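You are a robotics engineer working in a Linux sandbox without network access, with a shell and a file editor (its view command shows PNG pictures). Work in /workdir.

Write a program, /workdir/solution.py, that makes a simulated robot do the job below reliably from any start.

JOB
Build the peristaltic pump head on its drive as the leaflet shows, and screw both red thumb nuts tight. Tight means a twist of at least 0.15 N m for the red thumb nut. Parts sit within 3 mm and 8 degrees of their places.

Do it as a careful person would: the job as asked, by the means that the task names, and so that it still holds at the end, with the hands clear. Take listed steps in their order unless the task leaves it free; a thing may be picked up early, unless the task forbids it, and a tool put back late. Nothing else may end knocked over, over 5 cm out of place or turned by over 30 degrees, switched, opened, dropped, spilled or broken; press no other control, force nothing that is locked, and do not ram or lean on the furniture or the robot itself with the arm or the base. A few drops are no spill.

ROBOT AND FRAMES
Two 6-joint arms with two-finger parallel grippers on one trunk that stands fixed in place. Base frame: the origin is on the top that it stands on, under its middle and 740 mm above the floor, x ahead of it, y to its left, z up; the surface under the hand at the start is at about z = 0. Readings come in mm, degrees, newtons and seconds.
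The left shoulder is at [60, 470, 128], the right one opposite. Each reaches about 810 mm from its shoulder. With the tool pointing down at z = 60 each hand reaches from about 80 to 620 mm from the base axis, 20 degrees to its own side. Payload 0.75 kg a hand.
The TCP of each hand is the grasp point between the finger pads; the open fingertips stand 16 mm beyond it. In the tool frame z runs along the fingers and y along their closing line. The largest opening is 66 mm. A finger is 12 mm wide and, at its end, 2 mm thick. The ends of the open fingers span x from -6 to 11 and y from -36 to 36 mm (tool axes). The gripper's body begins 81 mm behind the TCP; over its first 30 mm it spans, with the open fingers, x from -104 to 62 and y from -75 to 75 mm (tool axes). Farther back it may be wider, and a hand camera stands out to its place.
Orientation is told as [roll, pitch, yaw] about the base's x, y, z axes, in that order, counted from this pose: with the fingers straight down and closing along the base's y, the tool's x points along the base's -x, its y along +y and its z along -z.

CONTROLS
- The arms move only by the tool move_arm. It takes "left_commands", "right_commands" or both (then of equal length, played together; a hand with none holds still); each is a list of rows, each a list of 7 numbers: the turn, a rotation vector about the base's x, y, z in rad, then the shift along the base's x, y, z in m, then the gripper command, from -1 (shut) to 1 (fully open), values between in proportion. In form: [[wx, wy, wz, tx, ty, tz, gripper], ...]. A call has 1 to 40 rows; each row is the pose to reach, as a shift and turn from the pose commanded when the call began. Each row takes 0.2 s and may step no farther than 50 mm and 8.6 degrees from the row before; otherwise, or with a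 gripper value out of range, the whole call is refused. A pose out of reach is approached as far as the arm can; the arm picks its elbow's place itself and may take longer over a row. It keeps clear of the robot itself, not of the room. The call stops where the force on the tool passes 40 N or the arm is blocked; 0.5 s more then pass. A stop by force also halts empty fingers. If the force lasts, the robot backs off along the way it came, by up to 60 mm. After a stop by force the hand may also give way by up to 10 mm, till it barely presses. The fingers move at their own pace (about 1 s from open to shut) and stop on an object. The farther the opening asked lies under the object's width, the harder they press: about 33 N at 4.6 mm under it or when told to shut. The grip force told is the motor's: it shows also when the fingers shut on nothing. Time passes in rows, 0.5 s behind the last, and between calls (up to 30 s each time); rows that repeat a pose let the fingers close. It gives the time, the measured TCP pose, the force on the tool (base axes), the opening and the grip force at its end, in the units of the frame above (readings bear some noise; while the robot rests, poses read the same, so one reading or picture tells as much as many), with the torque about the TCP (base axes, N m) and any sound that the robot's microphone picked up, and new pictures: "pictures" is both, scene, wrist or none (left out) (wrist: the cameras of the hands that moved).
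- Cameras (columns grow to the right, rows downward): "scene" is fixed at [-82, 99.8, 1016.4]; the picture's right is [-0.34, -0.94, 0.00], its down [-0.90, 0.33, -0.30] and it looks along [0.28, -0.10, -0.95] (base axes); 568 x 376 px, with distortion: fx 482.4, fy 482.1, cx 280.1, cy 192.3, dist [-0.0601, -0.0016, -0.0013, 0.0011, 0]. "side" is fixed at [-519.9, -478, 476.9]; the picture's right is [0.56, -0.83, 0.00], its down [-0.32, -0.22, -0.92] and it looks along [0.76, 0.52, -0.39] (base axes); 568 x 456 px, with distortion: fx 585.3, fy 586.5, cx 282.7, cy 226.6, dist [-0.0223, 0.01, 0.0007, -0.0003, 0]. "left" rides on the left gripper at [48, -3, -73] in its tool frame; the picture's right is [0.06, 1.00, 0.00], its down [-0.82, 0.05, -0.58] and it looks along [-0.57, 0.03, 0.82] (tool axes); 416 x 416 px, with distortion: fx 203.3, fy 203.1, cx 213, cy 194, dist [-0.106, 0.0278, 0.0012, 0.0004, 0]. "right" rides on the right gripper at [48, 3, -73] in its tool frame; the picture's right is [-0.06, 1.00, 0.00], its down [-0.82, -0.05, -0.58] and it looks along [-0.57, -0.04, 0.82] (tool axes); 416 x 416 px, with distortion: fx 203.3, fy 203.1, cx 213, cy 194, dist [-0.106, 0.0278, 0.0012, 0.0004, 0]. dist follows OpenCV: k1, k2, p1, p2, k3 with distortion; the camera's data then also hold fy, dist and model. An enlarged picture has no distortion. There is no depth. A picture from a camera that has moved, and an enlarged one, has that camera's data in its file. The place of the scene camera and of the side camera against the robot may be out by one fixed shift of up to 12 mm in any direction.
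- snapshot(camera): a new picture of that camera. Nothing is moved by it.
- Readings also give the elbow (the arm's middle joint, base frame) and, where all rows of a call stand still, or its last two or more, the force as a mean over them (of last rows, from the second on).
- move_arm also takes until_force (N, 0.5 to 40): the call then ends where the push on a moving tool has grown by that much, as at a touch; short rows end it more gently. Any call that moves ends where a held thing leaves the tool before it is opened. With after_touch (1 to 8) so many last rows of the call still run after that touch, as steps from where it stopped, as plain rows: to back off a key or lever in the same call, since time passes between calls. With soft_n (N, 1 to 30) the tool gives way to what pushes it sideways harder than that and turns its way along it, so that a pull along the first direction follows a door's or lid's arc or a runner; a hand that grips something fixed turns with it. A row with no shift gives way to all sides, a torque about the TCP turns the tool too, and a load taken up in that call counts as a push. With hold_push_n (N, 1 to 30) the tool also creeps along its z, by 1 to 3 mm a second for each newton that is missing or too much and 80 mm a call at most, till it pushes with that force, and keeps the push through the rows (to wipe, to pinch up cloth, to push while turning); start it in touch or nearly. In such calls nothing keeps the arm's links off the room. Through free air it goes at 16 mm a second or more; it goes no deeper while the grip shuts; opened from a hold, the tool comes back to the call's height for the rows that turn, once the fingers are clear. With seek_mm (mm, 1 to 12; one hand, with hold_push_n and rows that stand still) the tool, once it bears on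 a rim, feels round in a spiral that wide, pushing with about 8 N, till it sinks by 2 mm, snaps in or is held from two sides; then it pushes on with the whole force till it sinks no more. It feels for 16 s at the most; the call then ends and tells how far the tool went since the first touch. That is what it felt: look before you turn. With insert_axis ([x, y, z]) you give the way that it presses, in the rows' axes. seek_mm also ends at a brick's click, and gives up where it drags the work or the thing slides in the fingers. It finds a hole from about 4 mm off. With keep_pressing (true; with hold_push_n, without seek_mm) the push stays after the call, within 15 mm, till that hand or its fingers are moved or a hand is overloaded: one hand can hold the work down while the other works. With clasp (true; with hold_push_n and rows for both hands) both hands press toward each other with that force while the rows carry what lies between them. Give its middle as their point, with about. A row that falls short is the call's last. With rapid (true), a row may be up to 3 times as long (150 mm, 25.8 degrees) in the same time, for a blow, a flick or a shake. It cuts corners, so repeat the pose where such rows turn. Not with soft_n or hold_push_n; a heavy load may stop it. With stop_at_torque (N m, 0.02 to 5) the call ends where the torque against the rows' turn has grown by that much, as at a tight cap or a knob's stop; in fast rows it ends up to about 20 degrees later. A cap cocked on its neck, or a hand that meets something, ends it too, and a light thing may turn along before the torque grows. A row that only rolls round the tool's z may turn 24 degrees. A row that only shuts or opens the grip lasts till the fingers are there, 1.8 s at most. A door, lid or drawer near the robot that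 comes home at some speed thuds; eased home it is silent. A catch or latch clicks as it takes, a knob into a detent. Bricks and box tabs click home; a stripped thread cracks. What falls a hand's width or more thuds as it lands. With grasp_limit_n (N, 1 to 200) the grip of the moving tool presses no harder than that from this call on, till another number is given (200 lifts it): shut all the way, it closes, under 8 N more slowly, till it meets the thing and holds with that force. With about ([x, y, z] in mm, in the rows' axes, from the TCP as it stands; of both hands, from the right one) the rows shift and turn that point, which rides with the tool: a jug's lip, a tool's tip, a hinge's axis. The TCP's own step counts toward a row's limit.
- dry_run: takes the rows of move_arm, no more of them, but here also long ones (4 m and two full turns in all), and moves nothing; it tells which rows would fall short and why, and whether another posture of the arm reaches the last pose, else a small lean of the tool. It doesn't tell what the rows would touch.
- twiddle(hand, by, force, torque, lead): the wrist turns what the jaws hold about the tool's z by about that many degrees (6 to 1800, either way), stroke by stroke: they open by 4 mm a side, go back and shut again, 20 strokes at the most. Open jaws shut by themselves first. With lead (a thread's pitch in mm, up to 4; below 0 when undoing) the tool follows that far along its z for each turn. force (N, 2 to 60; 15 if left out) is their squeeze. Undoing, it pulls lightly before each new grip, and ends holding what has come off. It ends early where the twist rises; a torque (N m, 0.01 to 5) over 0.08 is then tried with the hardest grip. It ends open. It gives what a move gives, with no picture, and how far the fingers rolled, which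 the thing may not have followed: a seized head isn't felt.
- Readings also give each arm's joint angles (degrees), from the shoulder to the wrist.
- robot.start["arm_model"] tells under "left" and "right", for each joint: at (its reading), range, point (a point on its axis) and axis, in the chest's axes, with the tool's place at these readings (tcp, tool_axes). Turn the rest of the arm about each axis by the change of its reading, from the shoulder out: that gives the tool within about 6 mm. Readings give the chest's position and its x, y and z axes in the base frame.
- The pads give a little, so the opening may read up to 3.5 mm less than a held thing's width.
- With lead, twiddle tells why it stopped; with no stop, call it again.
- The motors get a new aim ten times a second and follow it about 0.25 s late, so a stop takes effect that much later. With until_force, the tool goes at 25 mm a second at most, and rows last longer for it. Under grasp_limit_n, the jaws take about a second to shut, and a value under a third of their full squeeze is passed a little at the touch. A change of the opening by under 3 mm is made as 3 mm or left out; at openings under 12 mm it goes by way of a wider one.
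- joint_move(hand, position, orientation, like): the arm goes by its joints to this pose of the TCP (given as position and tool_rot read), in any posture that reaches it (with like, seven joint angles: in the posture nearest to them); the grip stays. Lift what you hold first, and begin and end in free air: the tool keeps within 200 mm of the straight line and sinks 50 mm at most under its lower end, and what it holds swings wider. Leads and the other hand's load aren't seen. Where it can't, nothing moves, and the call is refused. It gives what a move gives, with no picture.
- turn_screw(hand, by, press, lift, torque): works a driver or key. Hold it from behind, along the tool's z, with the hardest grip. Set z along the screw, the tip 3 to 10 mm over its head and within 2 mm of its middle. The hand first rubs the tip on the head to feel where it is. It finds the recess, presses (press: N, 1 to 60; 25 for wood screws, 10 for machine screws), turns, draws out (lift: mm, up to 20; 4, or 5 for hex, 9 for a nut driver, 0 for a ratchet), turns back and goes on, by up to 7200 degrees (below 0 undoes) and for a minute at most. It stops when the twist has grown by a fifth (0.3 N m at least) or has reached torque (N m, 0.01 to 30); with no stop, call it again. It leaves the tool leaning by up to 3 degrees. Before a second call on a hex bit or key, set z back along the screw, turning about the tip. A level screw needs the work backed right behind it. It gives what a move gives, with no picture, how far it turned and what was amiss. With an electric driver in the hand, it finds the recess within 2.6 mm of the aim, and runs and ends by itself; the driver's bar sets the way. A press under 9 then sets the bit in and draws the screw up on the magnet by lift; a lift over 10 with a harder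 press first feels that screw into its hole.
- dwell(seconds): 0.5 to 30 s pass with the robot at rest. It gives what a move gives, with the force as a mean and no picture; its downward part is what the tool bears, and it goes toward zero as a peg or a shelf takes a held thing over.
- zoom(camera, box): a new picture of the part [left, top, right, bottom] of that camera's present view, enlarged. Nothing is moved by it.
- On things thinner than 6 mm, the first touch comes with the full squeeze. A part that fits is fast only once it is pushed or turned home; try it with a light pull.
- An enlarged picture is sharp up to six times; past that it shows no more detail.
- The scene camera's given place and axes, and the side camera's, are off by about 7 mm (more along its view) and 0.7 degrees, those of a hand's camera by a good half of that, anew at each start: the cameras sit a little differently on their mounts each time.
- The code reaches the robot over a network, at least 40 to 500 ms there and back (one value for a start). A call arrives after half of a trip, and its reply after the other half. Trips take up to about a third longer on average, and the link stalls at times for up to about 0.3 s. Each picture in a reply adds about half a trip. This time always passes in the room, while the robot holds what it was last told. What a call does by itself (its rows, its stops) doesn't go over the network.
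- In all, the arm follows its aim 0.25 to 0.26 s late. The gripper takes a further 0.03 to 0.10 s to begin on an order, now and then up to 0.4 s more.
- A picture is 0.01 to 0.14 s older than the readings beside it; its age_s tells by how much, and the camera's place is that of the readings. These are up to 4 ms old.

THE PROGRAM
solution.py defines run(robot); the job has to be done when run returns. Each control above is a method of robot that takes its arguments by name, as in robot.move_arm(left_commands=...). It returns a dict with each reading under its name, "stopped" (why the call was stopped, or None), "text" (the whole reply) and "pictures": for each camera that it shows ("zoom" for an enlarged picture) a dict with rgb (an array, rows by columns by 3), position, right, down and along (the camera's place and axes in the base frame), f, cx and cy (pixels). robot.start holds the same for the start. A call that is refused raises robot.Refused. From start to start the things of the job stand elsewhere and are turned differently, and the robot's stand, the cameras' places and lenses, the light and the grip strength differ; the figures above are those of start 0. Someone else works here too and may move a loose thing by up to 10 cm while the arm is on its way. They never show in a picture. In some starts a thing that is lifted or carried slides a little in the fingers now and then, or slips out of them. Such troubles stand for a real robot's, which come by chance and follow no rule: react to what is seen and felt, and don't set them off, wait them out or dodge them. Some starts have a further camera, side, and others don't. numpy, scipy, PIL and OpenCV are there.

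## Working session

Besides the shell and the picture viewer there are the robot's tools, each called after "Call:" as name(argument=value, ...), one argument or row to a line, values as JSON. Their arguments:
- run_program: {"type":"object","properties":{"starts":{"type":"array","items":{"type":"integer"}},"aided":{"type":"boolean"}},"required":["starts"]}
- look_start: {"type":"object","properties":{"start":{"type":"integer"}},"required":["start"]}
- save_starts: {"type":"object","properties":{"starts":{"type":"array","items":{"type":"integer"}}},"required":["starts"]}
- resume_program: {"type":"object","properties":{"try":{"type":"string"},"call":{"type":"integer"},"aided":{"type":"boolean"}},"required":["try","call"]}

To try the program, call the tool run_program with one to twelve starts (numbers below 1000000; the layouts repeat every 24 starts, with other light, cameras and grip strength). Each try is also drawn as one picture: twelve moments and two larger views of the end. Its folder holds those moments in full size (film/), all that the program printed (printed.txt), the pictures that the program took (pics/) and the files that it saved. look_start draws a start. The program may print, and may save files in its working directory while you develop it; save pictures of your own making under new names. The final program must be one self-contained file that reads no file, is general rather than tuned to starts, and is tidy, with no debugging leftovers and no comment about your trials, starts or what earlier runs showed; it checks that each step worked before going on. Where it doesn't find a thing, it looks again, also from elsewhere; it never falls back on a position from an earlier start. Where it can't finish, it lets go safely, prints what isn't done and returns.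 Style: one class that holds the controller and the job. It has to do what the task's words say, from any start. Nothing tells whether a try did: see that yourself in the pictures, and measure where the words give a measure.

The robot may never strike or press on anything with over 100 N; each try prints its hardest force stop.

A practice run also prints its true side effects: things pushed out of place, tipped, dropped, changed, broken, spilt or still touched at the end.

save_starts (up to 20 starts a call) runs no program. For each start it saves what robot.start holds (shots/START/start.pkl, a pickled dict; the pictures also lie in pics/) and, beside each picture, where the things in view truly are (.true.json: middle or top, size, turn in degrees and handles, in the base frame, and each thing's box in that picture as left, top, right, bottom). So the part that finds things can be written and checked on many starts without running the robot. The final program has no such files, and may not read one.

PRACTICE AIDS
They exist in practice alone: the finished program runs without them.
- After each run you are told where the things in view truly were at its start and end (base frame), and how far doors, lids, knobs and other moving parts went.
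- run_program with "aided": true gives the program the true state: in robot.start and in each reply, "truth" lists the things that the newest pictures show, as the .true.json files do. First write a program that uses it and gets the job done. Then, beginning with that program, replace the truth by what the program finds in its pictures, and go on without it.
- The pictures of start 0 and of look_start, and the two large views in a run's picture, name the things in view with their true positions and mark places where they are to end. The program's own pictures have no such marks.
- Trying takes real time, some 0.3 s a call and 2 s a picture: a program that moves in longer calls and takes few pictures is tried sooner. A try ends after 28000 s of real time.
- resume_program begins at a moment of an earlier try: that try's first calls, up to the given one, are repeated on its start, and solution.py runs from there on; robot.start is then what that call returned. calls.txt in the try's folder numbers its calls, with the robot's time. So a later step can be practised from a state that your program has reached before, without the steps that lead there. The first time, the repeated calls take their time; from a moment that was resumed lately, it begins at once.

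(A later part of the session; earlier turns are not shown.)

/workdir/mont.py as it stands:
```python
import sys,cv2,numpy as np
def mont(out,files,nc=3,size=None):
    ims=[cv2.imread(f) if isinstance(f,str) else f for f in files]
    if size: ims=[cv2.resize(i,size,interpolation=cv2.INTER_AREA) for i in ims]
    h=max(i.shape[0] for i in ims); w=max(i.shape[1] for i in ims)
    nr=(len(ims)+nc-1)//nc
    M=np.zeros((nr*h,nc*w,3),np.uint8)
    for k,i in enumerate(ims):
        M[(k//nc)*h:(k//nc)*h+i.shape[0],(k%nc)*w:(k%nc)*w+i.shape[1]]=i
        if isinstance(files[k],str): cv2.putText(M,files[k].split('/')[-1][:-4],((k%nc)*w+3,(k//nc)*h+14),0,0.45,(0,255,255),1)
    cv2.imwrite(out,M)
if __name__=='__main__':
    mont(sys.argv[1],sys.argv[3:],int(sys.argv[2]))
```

View /tmp/m.png

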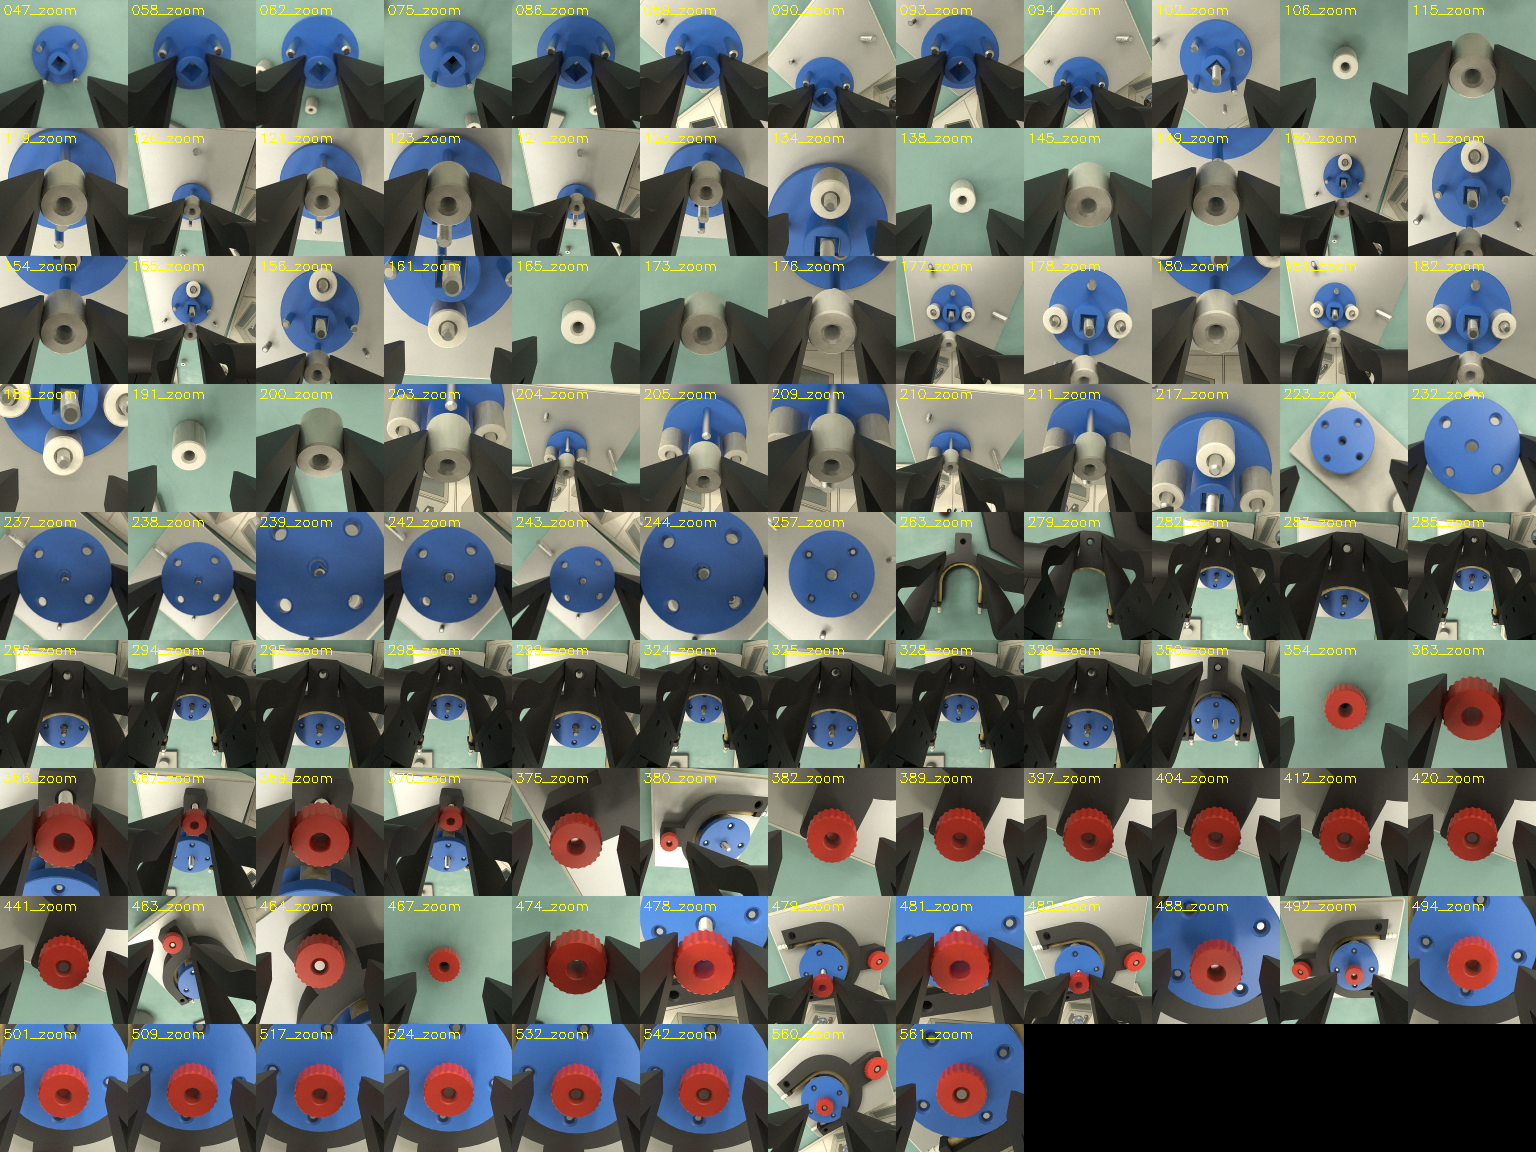

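```bash
cd /workdir && cat > rollers_seen.py <<'E'
import glob,cv2,sys,numpy as np
from mont import mont
# the zooms that come just before the plate is first looked at
out=[]
for run in sys.argv[1:]:
    fs=sorted(glob.glob(f'runs/{run}/pics/*_zoom.png'))
    def stats(f):
        im=cv2.imread(f).astype(int); b,g,r=im[...,0],im[...,1],im[...,2]
        return ((r>1.7*g)&(r>90)).mean(), (b>1.6*r+10).mean()
    st=[stats(f) for f in fs]
    red=next(i for i in range(30,len(fs)) if st[i][0]>0.08)
    out+= [cv2.putText(cv2.resize(cv2.imread(f),(128,128),interpolation=cv2.INTER_AREA),run[-3:]+' '+f.split('/')[-1][:3],(2,12),0,0.4,(0,255,255),1) for f in fs[red-27:red-3]]
mont('/tmp/m.png',out,12)
E
python3 rollers_seen.py 060_start435 060_start441; md5sum solution.py
```

```text
bc04cbc82fe4d435b0976e2e7e36b238  solution.py
```

View /tmp/m.png

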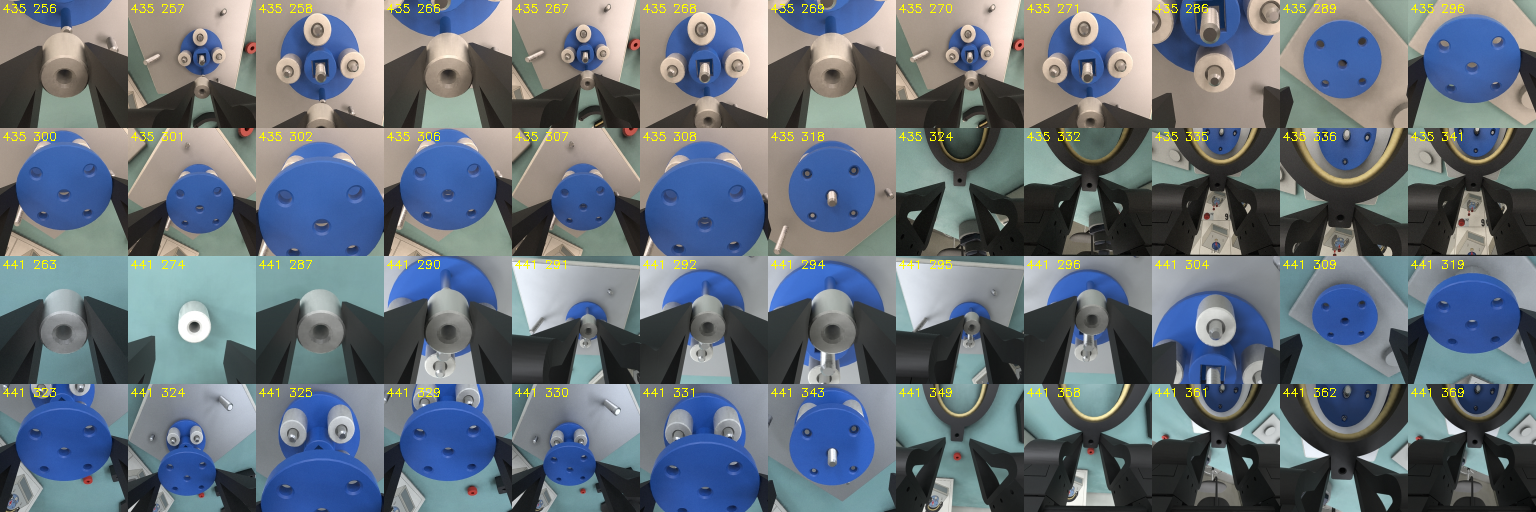

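Call:
run_program(
  starts=[442,443,444,445,446,447,448,449,450,452,454,455],
)

```text
start 442: the program ran to its end; ended at 877 s after 524 calls; force stops 0; side effects: none; picture: runs/061_start442/film.png
truly, at the start (base frame, mm): pump drive middle [223.0, 10.0, 58.0], turned -103.0 degrees; rotor middle [251.0, -346.0, 25.0], turned 170.0 degrees; rotor plate middle [173.0, -223.0, 22.0], turned -90.0 degrees; roller middle [286.0, -349.0, 10.0], turned -43.0 degrees; roller middle [35.0, -267.0, 10.0], turned -26.0 degrees; roller middle [115.0, -325.0, 10.0], turned 44.0 degrees; roller middle [4.0, -105.0, 10.0], turned 86.0 degrees; tube cassette middle [100.0, 218.0, 13.0], turned 87.0 degrees; red thumb nut middle [250.0, 193.0, 7.0], turned 175.0 degrees; red thumb nut middle [6.0, 125.0, 7.0], turned -179.0 degrees; rotor rest middle [173.0, -179.0, 9.0], turned -90.0 degrees
truly, at the end (base frame, mm): pump drive middle [225.0, 12.0, 58.0], turned -101.0 degrees; rotor middle [211.0, 15.0, 85.0], turned 167.0 degrees; rotor plate middle [211.0, 15.0, 99.0], turned -103.0 degrees; roller middle [191.0, 20.0, 85.0], turned 175.0 degrees; roller middle [207.0, -5.0, 85.0], turned 47.0 degrees; tube cassette middle [225.0, 12.0, 79.0], turned -101.0 degrees; red thumb nut middle [274.0, 3.0, 99.0], turned -161.0 degrees; red thumb nut middle [211.0, 15.0, 110.0], turned -85.0 degrees; rotor rest middle [173.0, -179.0, 9.0], turned -90.0 degrees

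start 443: the program ran to its end; ended at 1066 s after 594 calls; force stops 0; side effects: none; picture: runs/061_start443/film.png
truly, at the start (base frame, mm): pump drive middle [190.0, 75.0, 58.0], turned 0.0 degrees; rotor middle [-17.0, -157.0, 16.0], turned 179.0 degrees; rotor plate middle [253.0, -218.0, 22.0], turned -103.0 degrees; roller middle [108.0, -148.0, 10.0], turned -52.0 degrees; roller middle [130.0, -55.0, 10.0], turned 82.0 degrees; roller middle [298.0, -324.0, 10.0], turned 179.0 degrees; roller middle [2.0, -253.0, 10.0], turned 94.0 degrees; tube cassette middle [99.0, 281.0, 13.0], turned -172.0 degrees; red thumb nut middle [188.0, 189.0, 7.0], turned 32.0 degrees; red thumb nut middle [297.0, 315.0, 7.0], turned -158.0 degrees; pump head leaflet middle [463.0, 137.0, 133.0], turned -89.0 degrees; rotor rest middle [263.0, -175.0, 9.0], turned -103.0 degrees
truly, at the end (base frame, mm): pump drive middle [190.0, 75.0, 58.0], turned 0.0 degrees; rotor middle [190.0, 60.0, 85.0], turned 90.0 degrees; rotor plate middle [190.0, 61.0, 99.0], turned -90.0 degrees; roller middle [190.0, 40.0, 85.0], turned 13.0 degrees; roller middle [211.0, 60.0, 85.0], turned 159.0 degrees; roller middle [190.0, 81.0, 85.0], turned -139.0 degrees; roller middle [169.0, 61.0, 85.0], turned 168.0 degrees; tube cassette middle [191.0, 74.0, 79.0], turned 0.0 degrees; red thumb nut middle [190.0, 125.0, 99.0], turned 7.0 degrees; red thumb nut middle [190.0, 61.0, 110.0], turned -22.0 degrees; rotor rest middle [263.0, -175.0, 9.0], turned -103.0 degrees; pump head leaflet middle [463.0, 137.0, 133.0], turned -89.0 degrees

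start 444: the program ran to its end; ended at 832 s after 530 calls; force stops 0; side effects: none; picture: runs/061_start444/film.png
truly, at the start (base frame, mm): pump drive middle [192.0, -48.0, 58.0], turned -10.0 degrees; rotor middle [107.0, -285.0, 16.0], turned -17.0 degrees; rotor plate middle [253.0, -352.0, 22.0], turned -79.0 degrees; roller middle [23.0, -116.0, 10.0], turned 14.0 degrees; roller middle [119.0, 117.0, 10.0], turned 21.0 degrees; roller middle [42.0, -183.0, 10.0], turned -95.0 degrees; roller middle [177.0, -162.0, 10.0], turned 78.0 degrees; tube cassette middle [265.0, 205.0, 13.0], turned -124.0 degrees; red thumb nut middle [153.0, 345.0, 7.0], turned 77.0 degrees; red thumb nut middle [115.0, 236.0, 7.0], turned 45.0 degrees; pump head leaflet middle [497.0, -65.0, 133.0], turned -93.0 degrees; rotor rest middle [245.0, -309.0, 9.0], turned -79.0 degrees
truly, at the end (base frame, mm): pump drive middle [192.0, -48.0, 58.0], turned -10.0 degrees; rotor middle [189.0, -62.0, 85.0], turned -10.0 degrees; rotor plate middle [189.0, -61.0, 99.0], turned -10.0 degrees; roller middle [209.0, -65.0, 85.0], turned 122.0 degrees; roller middle [185.0, -82.0, 85.0], turned 75.0 degrees; roller middle [168.0, -58.0, 85.0], turned -31.0 degrees; tube cassette middle [192.0, -48.0, 79.0], turned -10.0 degrees; red thumb nut middle [189.0, -62.0, 110.0], turned 96.0 degrees; red thumb nut middle [201.0, 1.0, 99.0], turned 24.0 degrees; rotor rest middle [245.0, -309.0, 9.0], turned -79.0 degrees

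start 445: the program ran to its end; ended at 849 s after 597 calls; force stops 0; side effects: none; picture: runs/061_start445/film.png
truly, at the start (base frame, mm): pump drive middle [266.0, 106.0, 58.0], turned 16.0 degrees; rotor middle [162.0, -317.0, 16.0], turned 9.0 degrees; rotor plate middle [90.0, -171.0, 22.0], turned -91.0 degrees; roller middle [82.0, -314.0, 10.0], turned 135.0 degrees; roller middle [100.0, 135.0, 10.0], turned 6.0 degrees; roller middle [190.0, -115.0, 10.0], turned -3.0 degrees; roller middle [206.0, -26.0, 10.0], turned -53.0 degrees; tube cassette middle [217.0, 313.0, 13.0], turned 75.0 degrees; red thumb nut middle [116.0, 198.0, 7.0], turned -48.0 degrees; red thumb nut middle [90.0, 96.0, 7.0], turned 166.0 degrees; pump head leaflet middle [500.0, 74.0, 133.0], turned -86.0 degrees; rotor rest middle [90.0, -127.0, 9.0], turned -91.0 degrees
truly, at the end (base frame, mm): pump drive middle [266.0, 106.0, 58.0], turned 16.0 degrees; rotor middle [270.0, 93.0, 85.0], turned 15.0 degrees; rotor plate middle [270.0, 93.0, 99.0], turned -164.0 degrees; roller middle [275.0, 73.0, 85.0], turned -58.0 degrees; roller middle [290.0, 98.0, 85.0], turned 36.0 degrees; roller middle [264.0, 113.0, 85.0], turned 30.0 degrees; roller middle [250.0, 87.0, 85.0], turned 66.0 degrees; tube cassette middle [266.0, 106.0, 79.0], turned 16.0 degrees; red thumb nut middle [270.0, 93.0, 110.0], turned -16.0 degrees; red thumb nut middle [252.0, 155.0, 99.0], turned 39.0 degrees; rotor rest middle [90.0, -127.0, 9.0], turned -91.0 degrees

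start 446: the program ran to its end; ended at 722 s after 504 calls; force stops 0; side effects: none; picture: runs/061_start446/film.png
truly, at the start (base frame, mm): pump drive middle [194.0, 60.0, 58.0], turned -90.0 degrees; rotor middle [260.0, -138.0, 23.0], turned -25.0 degrees; rotor plate middle [211.0, -242.0, 22.0], turned -91.0 degrees; roller middle [228.0, -65.0, 10.0], turned -163.0 degrees; roller middle [69.0, -196.0, 10.0], turned 47.0 degrees; roller middle [138.0, -262.0, 10.0], turned 115.0 degrees; roller middle [48.0, -284.0, 10.0], turned 35.0 degrees; tube cassette middle [130.0, 260.0, 13.0], turned 79.0 degrees; red thumb nut middle [33.0, 98.0, 7.0], turned 70.0 degrees; red thumb nut middle [134.0, -80.0, 7.0], turned -84.0 degrees; rotor rest middle [212.0, -198.0, 9.0], turned -91.0 degrees; pump head leaflet middle [450.0, 15.0, 133.0], turned -89.0 degrees
truly, at the end (base frame, mm): pump drive middle [194.0, 60.0, 58.0], turned -90.0 degrees; rotor middle [180.0, 60.0, 85.0], turned -179.0 degrees; rotor plate middle [180.0, 60.0, 99.0], turned -90.0 degrees; roller middle [180.0, 39.0, 85.0], turned -134.0 degrees; roller middle [159.0, 60.0, 85.0], turned -136.0 degrees; roller middle [180.0, 81.0, 85.0], turned 132.0 degrees; roller middle [201.0, 60.0, 85.0], turned 118.0 degrees; tube cassette middle [194.0, 60.0, 79.0], turned -90.0 degrees; red thumb nut middle [180.0, 60.0, 110.0], turned -114.0 degrees; red thumb nut middle [244.0, 60.0, 99.0], turned -48.0 degrees; rotor rest middle [211.0, -199.0, 9.0], turned -91.0 degrees

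start 447: the program ran to its end; ended at 639 s after 499 calls; force stops 0; side effects: none; picture: runs/061_start447/film.png
truly, at the start (base frame, mm): pump drive middle [243.0, -23.0, 58.0], turned 53.0 degrees; rotor middle [29.0, -204.0, 16.0], turned 98.0 degrees; rotor plate middle [213.0, -301.0, 22.0], turned -99.0 degrees; roller middle [314.0, -160.0, 10.0], turned 118.0 degrees; roller middle [1.0, -291.0, 10.0], turned 53.0 degrees; roller middle [112.0, -295.0, 10.0], turned 33.0 degrees; roller middle [75.0, -12.0, 10.0], turned -85.0 degrees; tube cassette middle [233.0, 277.0, 13.0], turned 48.0 degrees; red thumb nut middle [42.0, 130.0, 7.0], turned -35.0 degrees; red thumb nut middle [293.0, 156.0, 7.0], turned 15.0 degrees; rotor rest middle [220.0, -258.0, 9.0], turned -99.0 degrees
truly, at the end (base frame, mm): pump drive middle [242.0, -20.0, 58.0], turned 52.0 degrees; rotor middle [253.0, -28.0, 85.0], turned 143.0 degrees; rotor plate middle [253.0, -28.0, 99.0], turned -127.0 degrees; roller middle [240.0, -45.0, 85.0], turned 127.0 degrees; roller middle [270.0, -41.0, 85.0], turned -136.0 degrees; roller middle [236.0, -16.0, 85.0], turned 68.0 degrees; roller middle [265.0, -11.0, 85.0], turned -2.0 degrees; tube cassette middle [242.0, -20.0, 79.0], turned 52.0 degrees; red thumb nut middle [253.0, -29.0, 110.0], turned -143.0 degrees; red thumb nut middle [203.0, 11.0, 99.0], turned 66.0 degrees; rotor rest middle [220.0, -258.0, 9.0], turned -99.0 degrees

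start 448: the program ran to its end; ended at 664 s after 490 calls; force stops 0; side effects: none; picture: runs/061_start448/film.png
truly, at the start (base frame, mm): pump drive middle [235.0, 24.0, 58.0], turned -179.0 degrees; rotor middle [51.0, -260.0, 16.0], turned -49.0 degrees; rotor plate middle [218.0, -225.0, 22.0], turned -109.0 degrees; roller middle [1.0, -138.0, 10.0], turned -121.0 degrees; roller middle [6.0, 162.0, 10.0], turned -62.0 degrees; roller middle [120.0, 22.0, 10.0], turned -19.0 degrees; roller middle [58.0, -95.0, 10.0], turned -17.0 degrees; tube cassette middle [194.0, 219.0, 13.0], turned 151.0 degrees; red thumb nut middle [294.0, 396.0, 7.0], turned -59.0 degrees; red thumb nut middle [29.0, 220.0, 7.0], turned 94.0 degrees; pump head leaflet middle [443.0, -10.0, 133.0], turned -90.0 degrees; rotor rest middle [232.0, -183.0, 9.0], turned -109.0 degrees
truly, at the end (base frame, mm): pump drive middle [235.0, 25.0, 58.0], turned -179.0 degrees; rotor middle [235.0, 39.0, 85.0], turned 90.0 degrees; rotor plate middle [235.0, 39.0, 99.0], turned -90.0 degrees; roller middle [235.0, 18.0, 85.0], turned -107.0 degrees; roller middle [235.0, 60.0, 85.0], turned -121.0 degrees; roller middle [256.0, 39.0, 85.0], turned 159.0 degrees; roller middle [214.0, 38.0, 85.0], turned -179.0 degrees; tube cassette middle [235.0, 26.0, 79.0], turned -179.0 degrees; red thumb nut middle [236.0, -25.0, 99.0], turned 143.0 degrees; red thumb nut middle [235.0, 39.0, 110.0], turned 106.0 degrees; rotor rest middle [232.0, -183.0, 9.0], turned -109.0 degrees

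start 449: the program ran to its end; ended at 748 s after 532 calls; force stops 0; side effects: none; picture: runs/061_start449/film.png
truly, at the start (base frame, mm): pump drive middle [234.0, 60.0, 58.0], turned 88.0 degrees; rotor middle [24.0, -229.0, 16.0], turned 144.0 degrees; rotor plate middle [177.0, -230.0, 22.0], turned -83.0 degrees; roller middle [250.0, -73.0, 10.0], turned 94.0 degrees; roller middle [35.0, -306.0, 10.0], turned 54.0 degrees; roller middle [73.0, 87.0, 10.0], turned 149.0 degrees; roller middle [120.0, -39.0, 10.0], turned 123.0 degrees; tube cassette middle [102.0, 230.0, 13.0], turned 95.0 degrees; red thumb nut middle [254.0, 240.0, 7.0], turned -43.0 degrees; red thumb nut middle [212.0, 305.0, 7.0], turned -179.0 degrees; pump head leaflet middle [441.0, 24.0, 133.0], turned -93.0 degrees; rotor rest middle [172.0, -187.0, 9.0], turned -83.0 degrees
truly, at the end (base frame, mm): pump drive middle [232.0, 61.0, 58.0], turned 87.0 degrees; rotor middle [246.0, 61.0, 85.0], turned -5.0 degrees; rotor plate middle [246.0, 61.0, 99.0], turned -95.0 degrees; roller middle [248.0, 81.0, 85.0], turned 88.0 degrees; roller middle [225.0, 63.0, 85.0], turned 124.0 degrees; roller middle [244.0, 40.0, 85.0], turned 12.0 degrees; tube cassette middle [232.0, 61.0, 79.0], turned 87.0 degrees; red thumb nut middle [182.0, 64.0, 99.0], turned -25.0 degrees; red thumb nut middle [246.0, 60.0, 110.0], turned 124.0 degrees; rotor rest middle [172.0, -187.0, 9.0], turned -83.0 degrees

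start 450: the program ran to its end; ended at 731 s after 492 calls; force stops 0; side effects: none; picture: runs/061_start450/film.png
truly, at the start (base frame, mm): pump drive middle [267.0, 123.0, 58.0], turned -4.0 degrees; rotor middle [289.0, -95.0, 16.0], turned -134.0 degrees; rotor plate middle [191.0, -127.0, 22.0], turned -76.0 degrees; roller middle [156.0, 58.0, 10.0], turned -113.0 degrees; roller middle [95.0, -241.0, 10.0], turned -42.0 degrees; roller middle [64.0, -120.0, 10.0], turned 179.0 degrees; roller middle [82.0, -172.0, 10.0], turned 14.0 degrees; tube cassette middle [60.0, 171.0, 13.0], turned 9.0 degrees; red thumb nut middle [18.0, 277.0, 7.0], turned 3.0 degrees; red thumb nut middle [248.0, 327.0, 7.0], turned -2.0 degrees; pump head leaflet middle [459.0, 65.0, 133.0], turned -89.0 degrees; rotor rest middle [181.0, -84.0, 9.0], turned -76.0 degrees
truly, at the end (base frame, mm): pump drive middle [263.0, 126.0, 58.0], turned -7.0 degrees; rotor middle [262.0, 111.0, 85.0], turned 173.0 degrees; rotor plate middle [262.0, 112.0, 99.0], turned -7.0 degrees; roller middle [241.0, 114.0, 85.0], turned -120.0 degrees; roller middle [282.0, 108.0, 85.0], turned -110.0 degrees; roller middle [264.0, 132.0, 85.0], turned 171.0 degrees; roller middle [259.0, 90.0, 85.0], turned -143.0 degrees; tube cassette middle [263.0, 125.0, 79.0], turned -6.0 degrees; red thumb nut middle [261.0, 112.0, 110.0], turned 5.0 degrees; red thumb nut middle [269.0, 175.0, 99.0], turned -128.0 degrees; rotor rest middle [181.0, -84.0, 9.0], turned -76.0 degrees; pump head leaflet middle [459.0, 65.0, 133.0], turned -89.0 degrees

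start 452: the program ran to its end; ended at 877 s after 573 calls; force stops 0; side effects: none; picture: runs/061_start452/film.png
truly, at the start (base frame, mm): pump drive middle [268.0, 38.0, 58.0], turned -175.0 degrees; rotor middle [32.0, -186.0, 16.0], turned 127.0 degrees; rotor plate middle [312.0, -203.0, 22.0], turned -80.0 degrees; roller middle [148.0, -313.0, 10.0], turned 83.0 degrees; roller middle [82.0, -286.0, 10.0], turned 167.0 degrees; roller middle [121.0, -27.0, 10.0], turned -12.0 degrees; roller middle [209.0, -278.0, 10.0], turned -146.0 degrees; tube cassette middle [277.0, 236.0, 13.0], turned -90.0 degrees; red thumb nut middle [73.0, -2.0, 7.0], turned 0.0 degrees; red thumb nut middle [168.0, 156.0, 7.0], turned 119.0 degrees; rotor rest middle [304.0, -160.0, 9.0], turned -80.0 degrees; pump head leaflet middle [491.0, 80.0, 133.0], turned -86.0 degrees
truly, at the end (base frame, mm): pump drive middle [269.0, 38.0, 58.0], turned -175.0 degrees; rotor middle [267.0, 52.0, 85.0], turned 8.0 degrees; rotor plate middle [268.0, 52.0, 99.0], turned -82.0 degrees; roller middle [271.0, 31.0, 85.0], turned -45.0 degrees; roller middle [288.0, 55.0, 85.0], turned -39.0 degrees; roller middle [264.0, 72.0, 85.0], turned -35.0 degrees; tube cassette middle [269.0, 38.0, 79.0], turned -175.0 degrees; red thumb nut middle [273.0, -12.0, 99.0], turned 80.0 degrees; red thumb nut middle [267.0, 52.0, 110.0], turned 48.0 degrees; rotor rest middle [304.0, -160.0, 9.0], turned -80.0 degrees

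start 454: the program ran to its end; ended at 867 s after 512 calls; force stops 0; side effects: none; picture: runs/061_start454/film.png
truly, at the start (base frame, mm): pump drive middle [149.0, 96.0, 58.0], turned -170.0 degrees; rotor middle [58.0, -312.0, 29.0], turned -8.0 degrees; rotor plate middle [260.0, -217.0, 22.0], turned -84.0 degrees; roller middle [122.0, 222.0, 10.0], turned -120.0 degrees; roller middle [164.0, -73.0, 10.0], turned 23.0 degrees; roller middle [65.0, -293.0, 10.0], turned -175.0 degrees; roller middle [300.0, 19.0, 10.0], turned 66.0 degrees; tube cassette middle [240.0, 284.0, 13.0], turned -104.0 degrees; red thumb nut middle [294.0, 115.0, 7.0], turned 3.0 degrees; red thumb nut middle [112.0, -62.0, 7.0], turned 130.0 degrees; pump head leaflet middle [436.0, 51.0, 133.0], turned -87.0 degrees; rotor rest middle [255.0, -173.0, 9.0], turned -84.0 degrees
truly, at the end (base frame, mm): pump drive middle [149.0, 96.0, 58.0], turned -170.0 degrees; rotor middle [147.0, 110.0, 85.0], turned -170.0 degrees; rotor plate middle [147.0, 110.0, 99.0], turned -170.0 degrees; roller middle [151.0, 89.0, 85.0], turned 146.0 degrees; roller middle [143.0, 130.0, 85.0], turned 117.0 degrees; roller middle [168.0, 114.0, 85.0], turned 106.0 degrees; roller middle [127.0, 106.0, 85.0], turned -166.0 degrees; tube cassette middle [149.0, 96.0, 79.0], turned -170.0 degrees; red thumb nut middle [158.0, 46.0, 99.0], turned 60.0 degrees; red thumb nut middle [147.0, 110.0, 110.0], turned 42.0 degrees; rotor rest middle [255.0, -173.0, 9.0], turned -84.0 degrees; pump head leaflet middle [436.0, 51.0, 133.0], turned -87.0 degrees

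start 455: the program ran to its end; ended at 921 s after 556 calls; force stops 0; side effects: none; picture: runs/061_start455/film.png
truly, at the start (base frame, mm): pump drive middle [216.0, -50.0, 58.0], turned -122.0 degrees; rotor middle [61.0, -330.0, 29.0], turned 57.0 degrees; rotor plate middle [208.0, -302.0, 22.0], turned -89.0 degrees; roller middle [65.0, 69.0, 10.0], turned 175.0 degrees; roller middle [69.0, -310.0, 10.0], turned -172.0 degrees; roller middle [280.0, -437.0, 10.0], turned -10.0 degrees; tube cassette middle [266.0, 155.0, 13.0], turned 80.0 degrees; red thumb nut middle [77.0, 148.0, 7.0], turned -138.0 degrees; red thumb nut middle [107.0, 355.0, 7.0], turned 32.0 degrees; rotor rest middle [207.0, -258.0, 9.0], turned -89.0 degrees; pump head leaflet middle [478.0, -82.0, 133.0], turned -86.0 degrees
truly, at the end (base frame, mm): pump drive middle [216.0, -52.0, 58.0], turned -124.0 degrees; rotor middle [204.0, -45.0, 85.0], turned -34.0 degrees; rotor plate middle [204.0, -45.0, 99.0], turned -124.0 degrees; roller middle [186.0, -33.0, 85.0], turned -72.0 degrees; roller middle [216.0, -27.0, 85.0], turned 138.0 degrees; roller middle [192.0, -62.0, 85.0], turned 91.0 degrees; tube cassette middle [215.0, -53.0, 79.0], turned -124.0 degrees; red thumb nut middle [204.0, -45.0, 110.0], turned 130.0 degrees; red thumb nut middle [257.0, -80.0, 99.0], turned -122.0 degrees; rotor rest middle [207.0, -258.0, 9.0], turned -89.0 degrees
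```

```bash
cd /workdir; for d in runs/061_start*; do echo "== $d: $(cat $d/printed.txt | head -10 | tr '\n' '|')"; done; md5sum solution.py runs/061_start455/solution.py runs/060_start427/solution.py; python3 rollers_seen.py 061_start442 061_start444 061_start449 061_start452 061_start455
```

```text
== runs/061_start442: 
== runs/061_start443: 
== runs/061_start444: 
== runs/061_start445: 
== runs/061_start446: 
== runs/061_start447: 
== runs/061_start448: 
== runs/061_start449: 
== runs/061_start450: 
== runs/061_start452: 
== runs/061_start454: 
== runs/061_start455: 
bc04cbc82fe4d435b0976e2e7e36b238  solution.py
bc04cbc82fe4d435b0976e2e7e36b238  runs/061_start455/solution.py
bc04cbc82fe4d435b0976e2e7e36b238  runs/060_start427/solution.py
```

View /tmp/m.png

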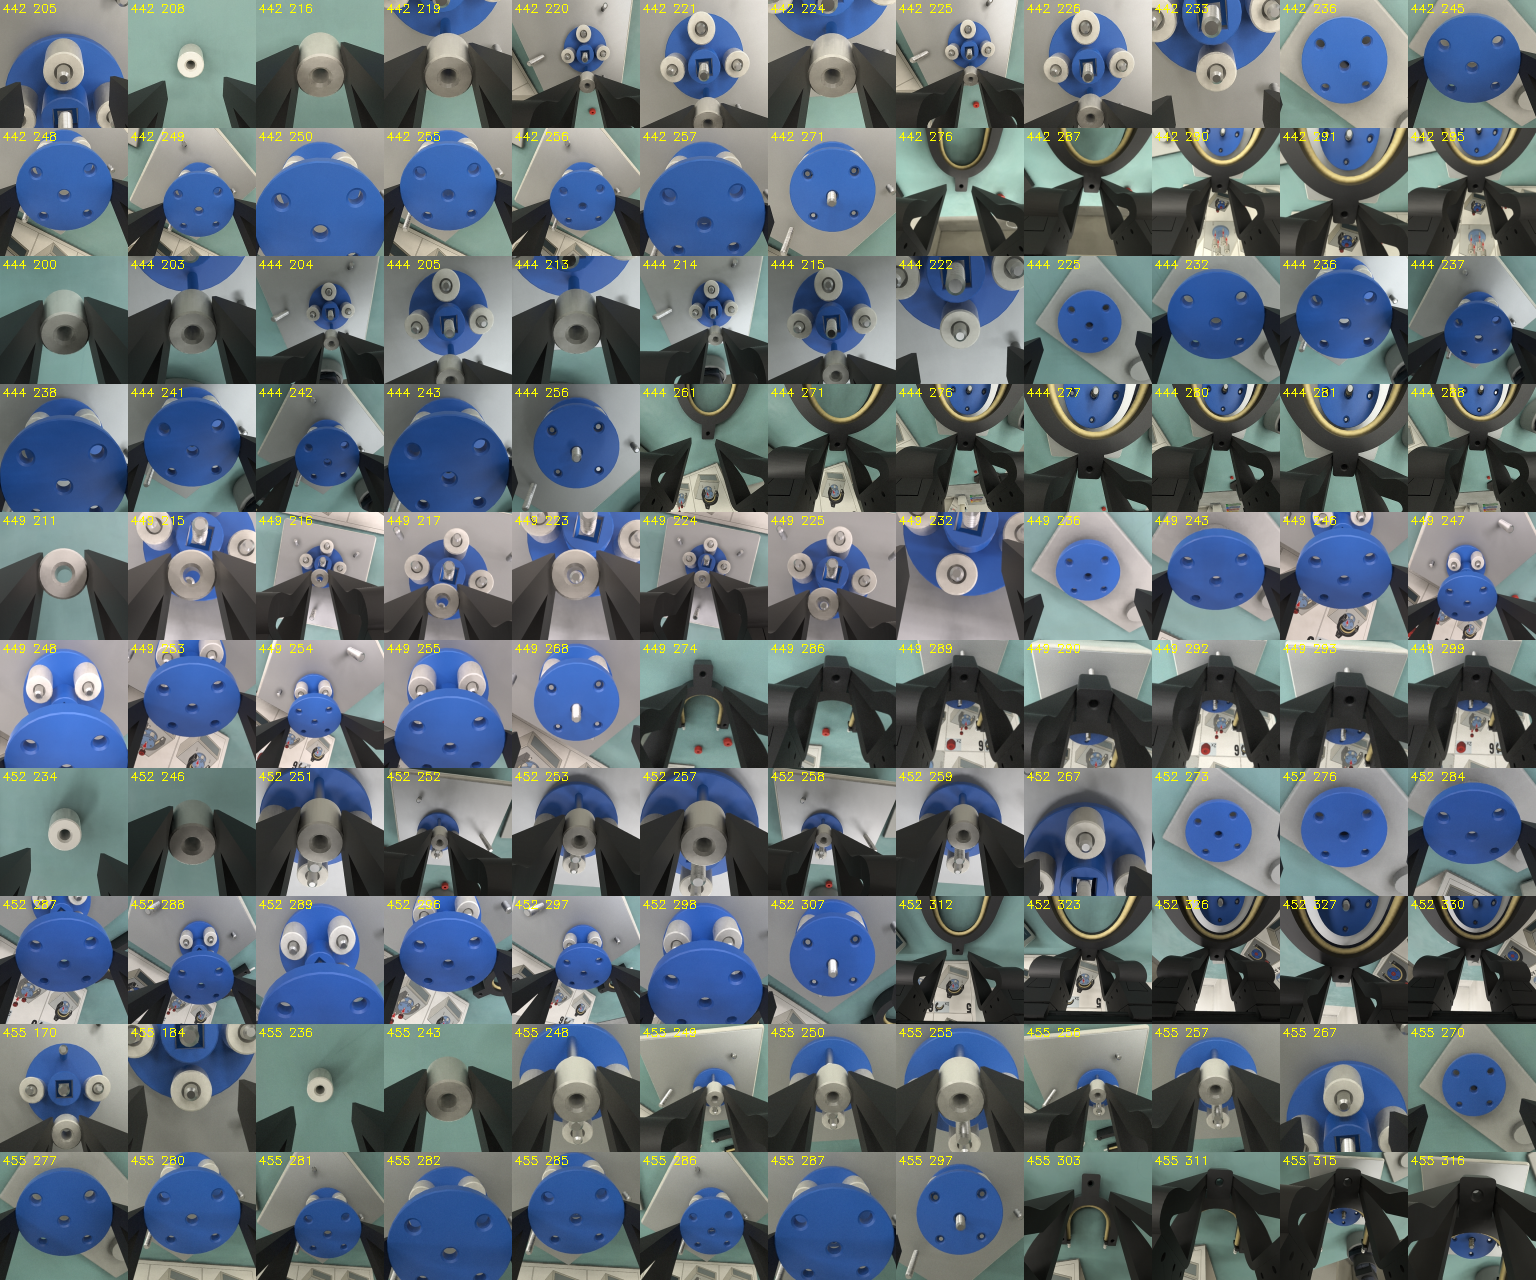

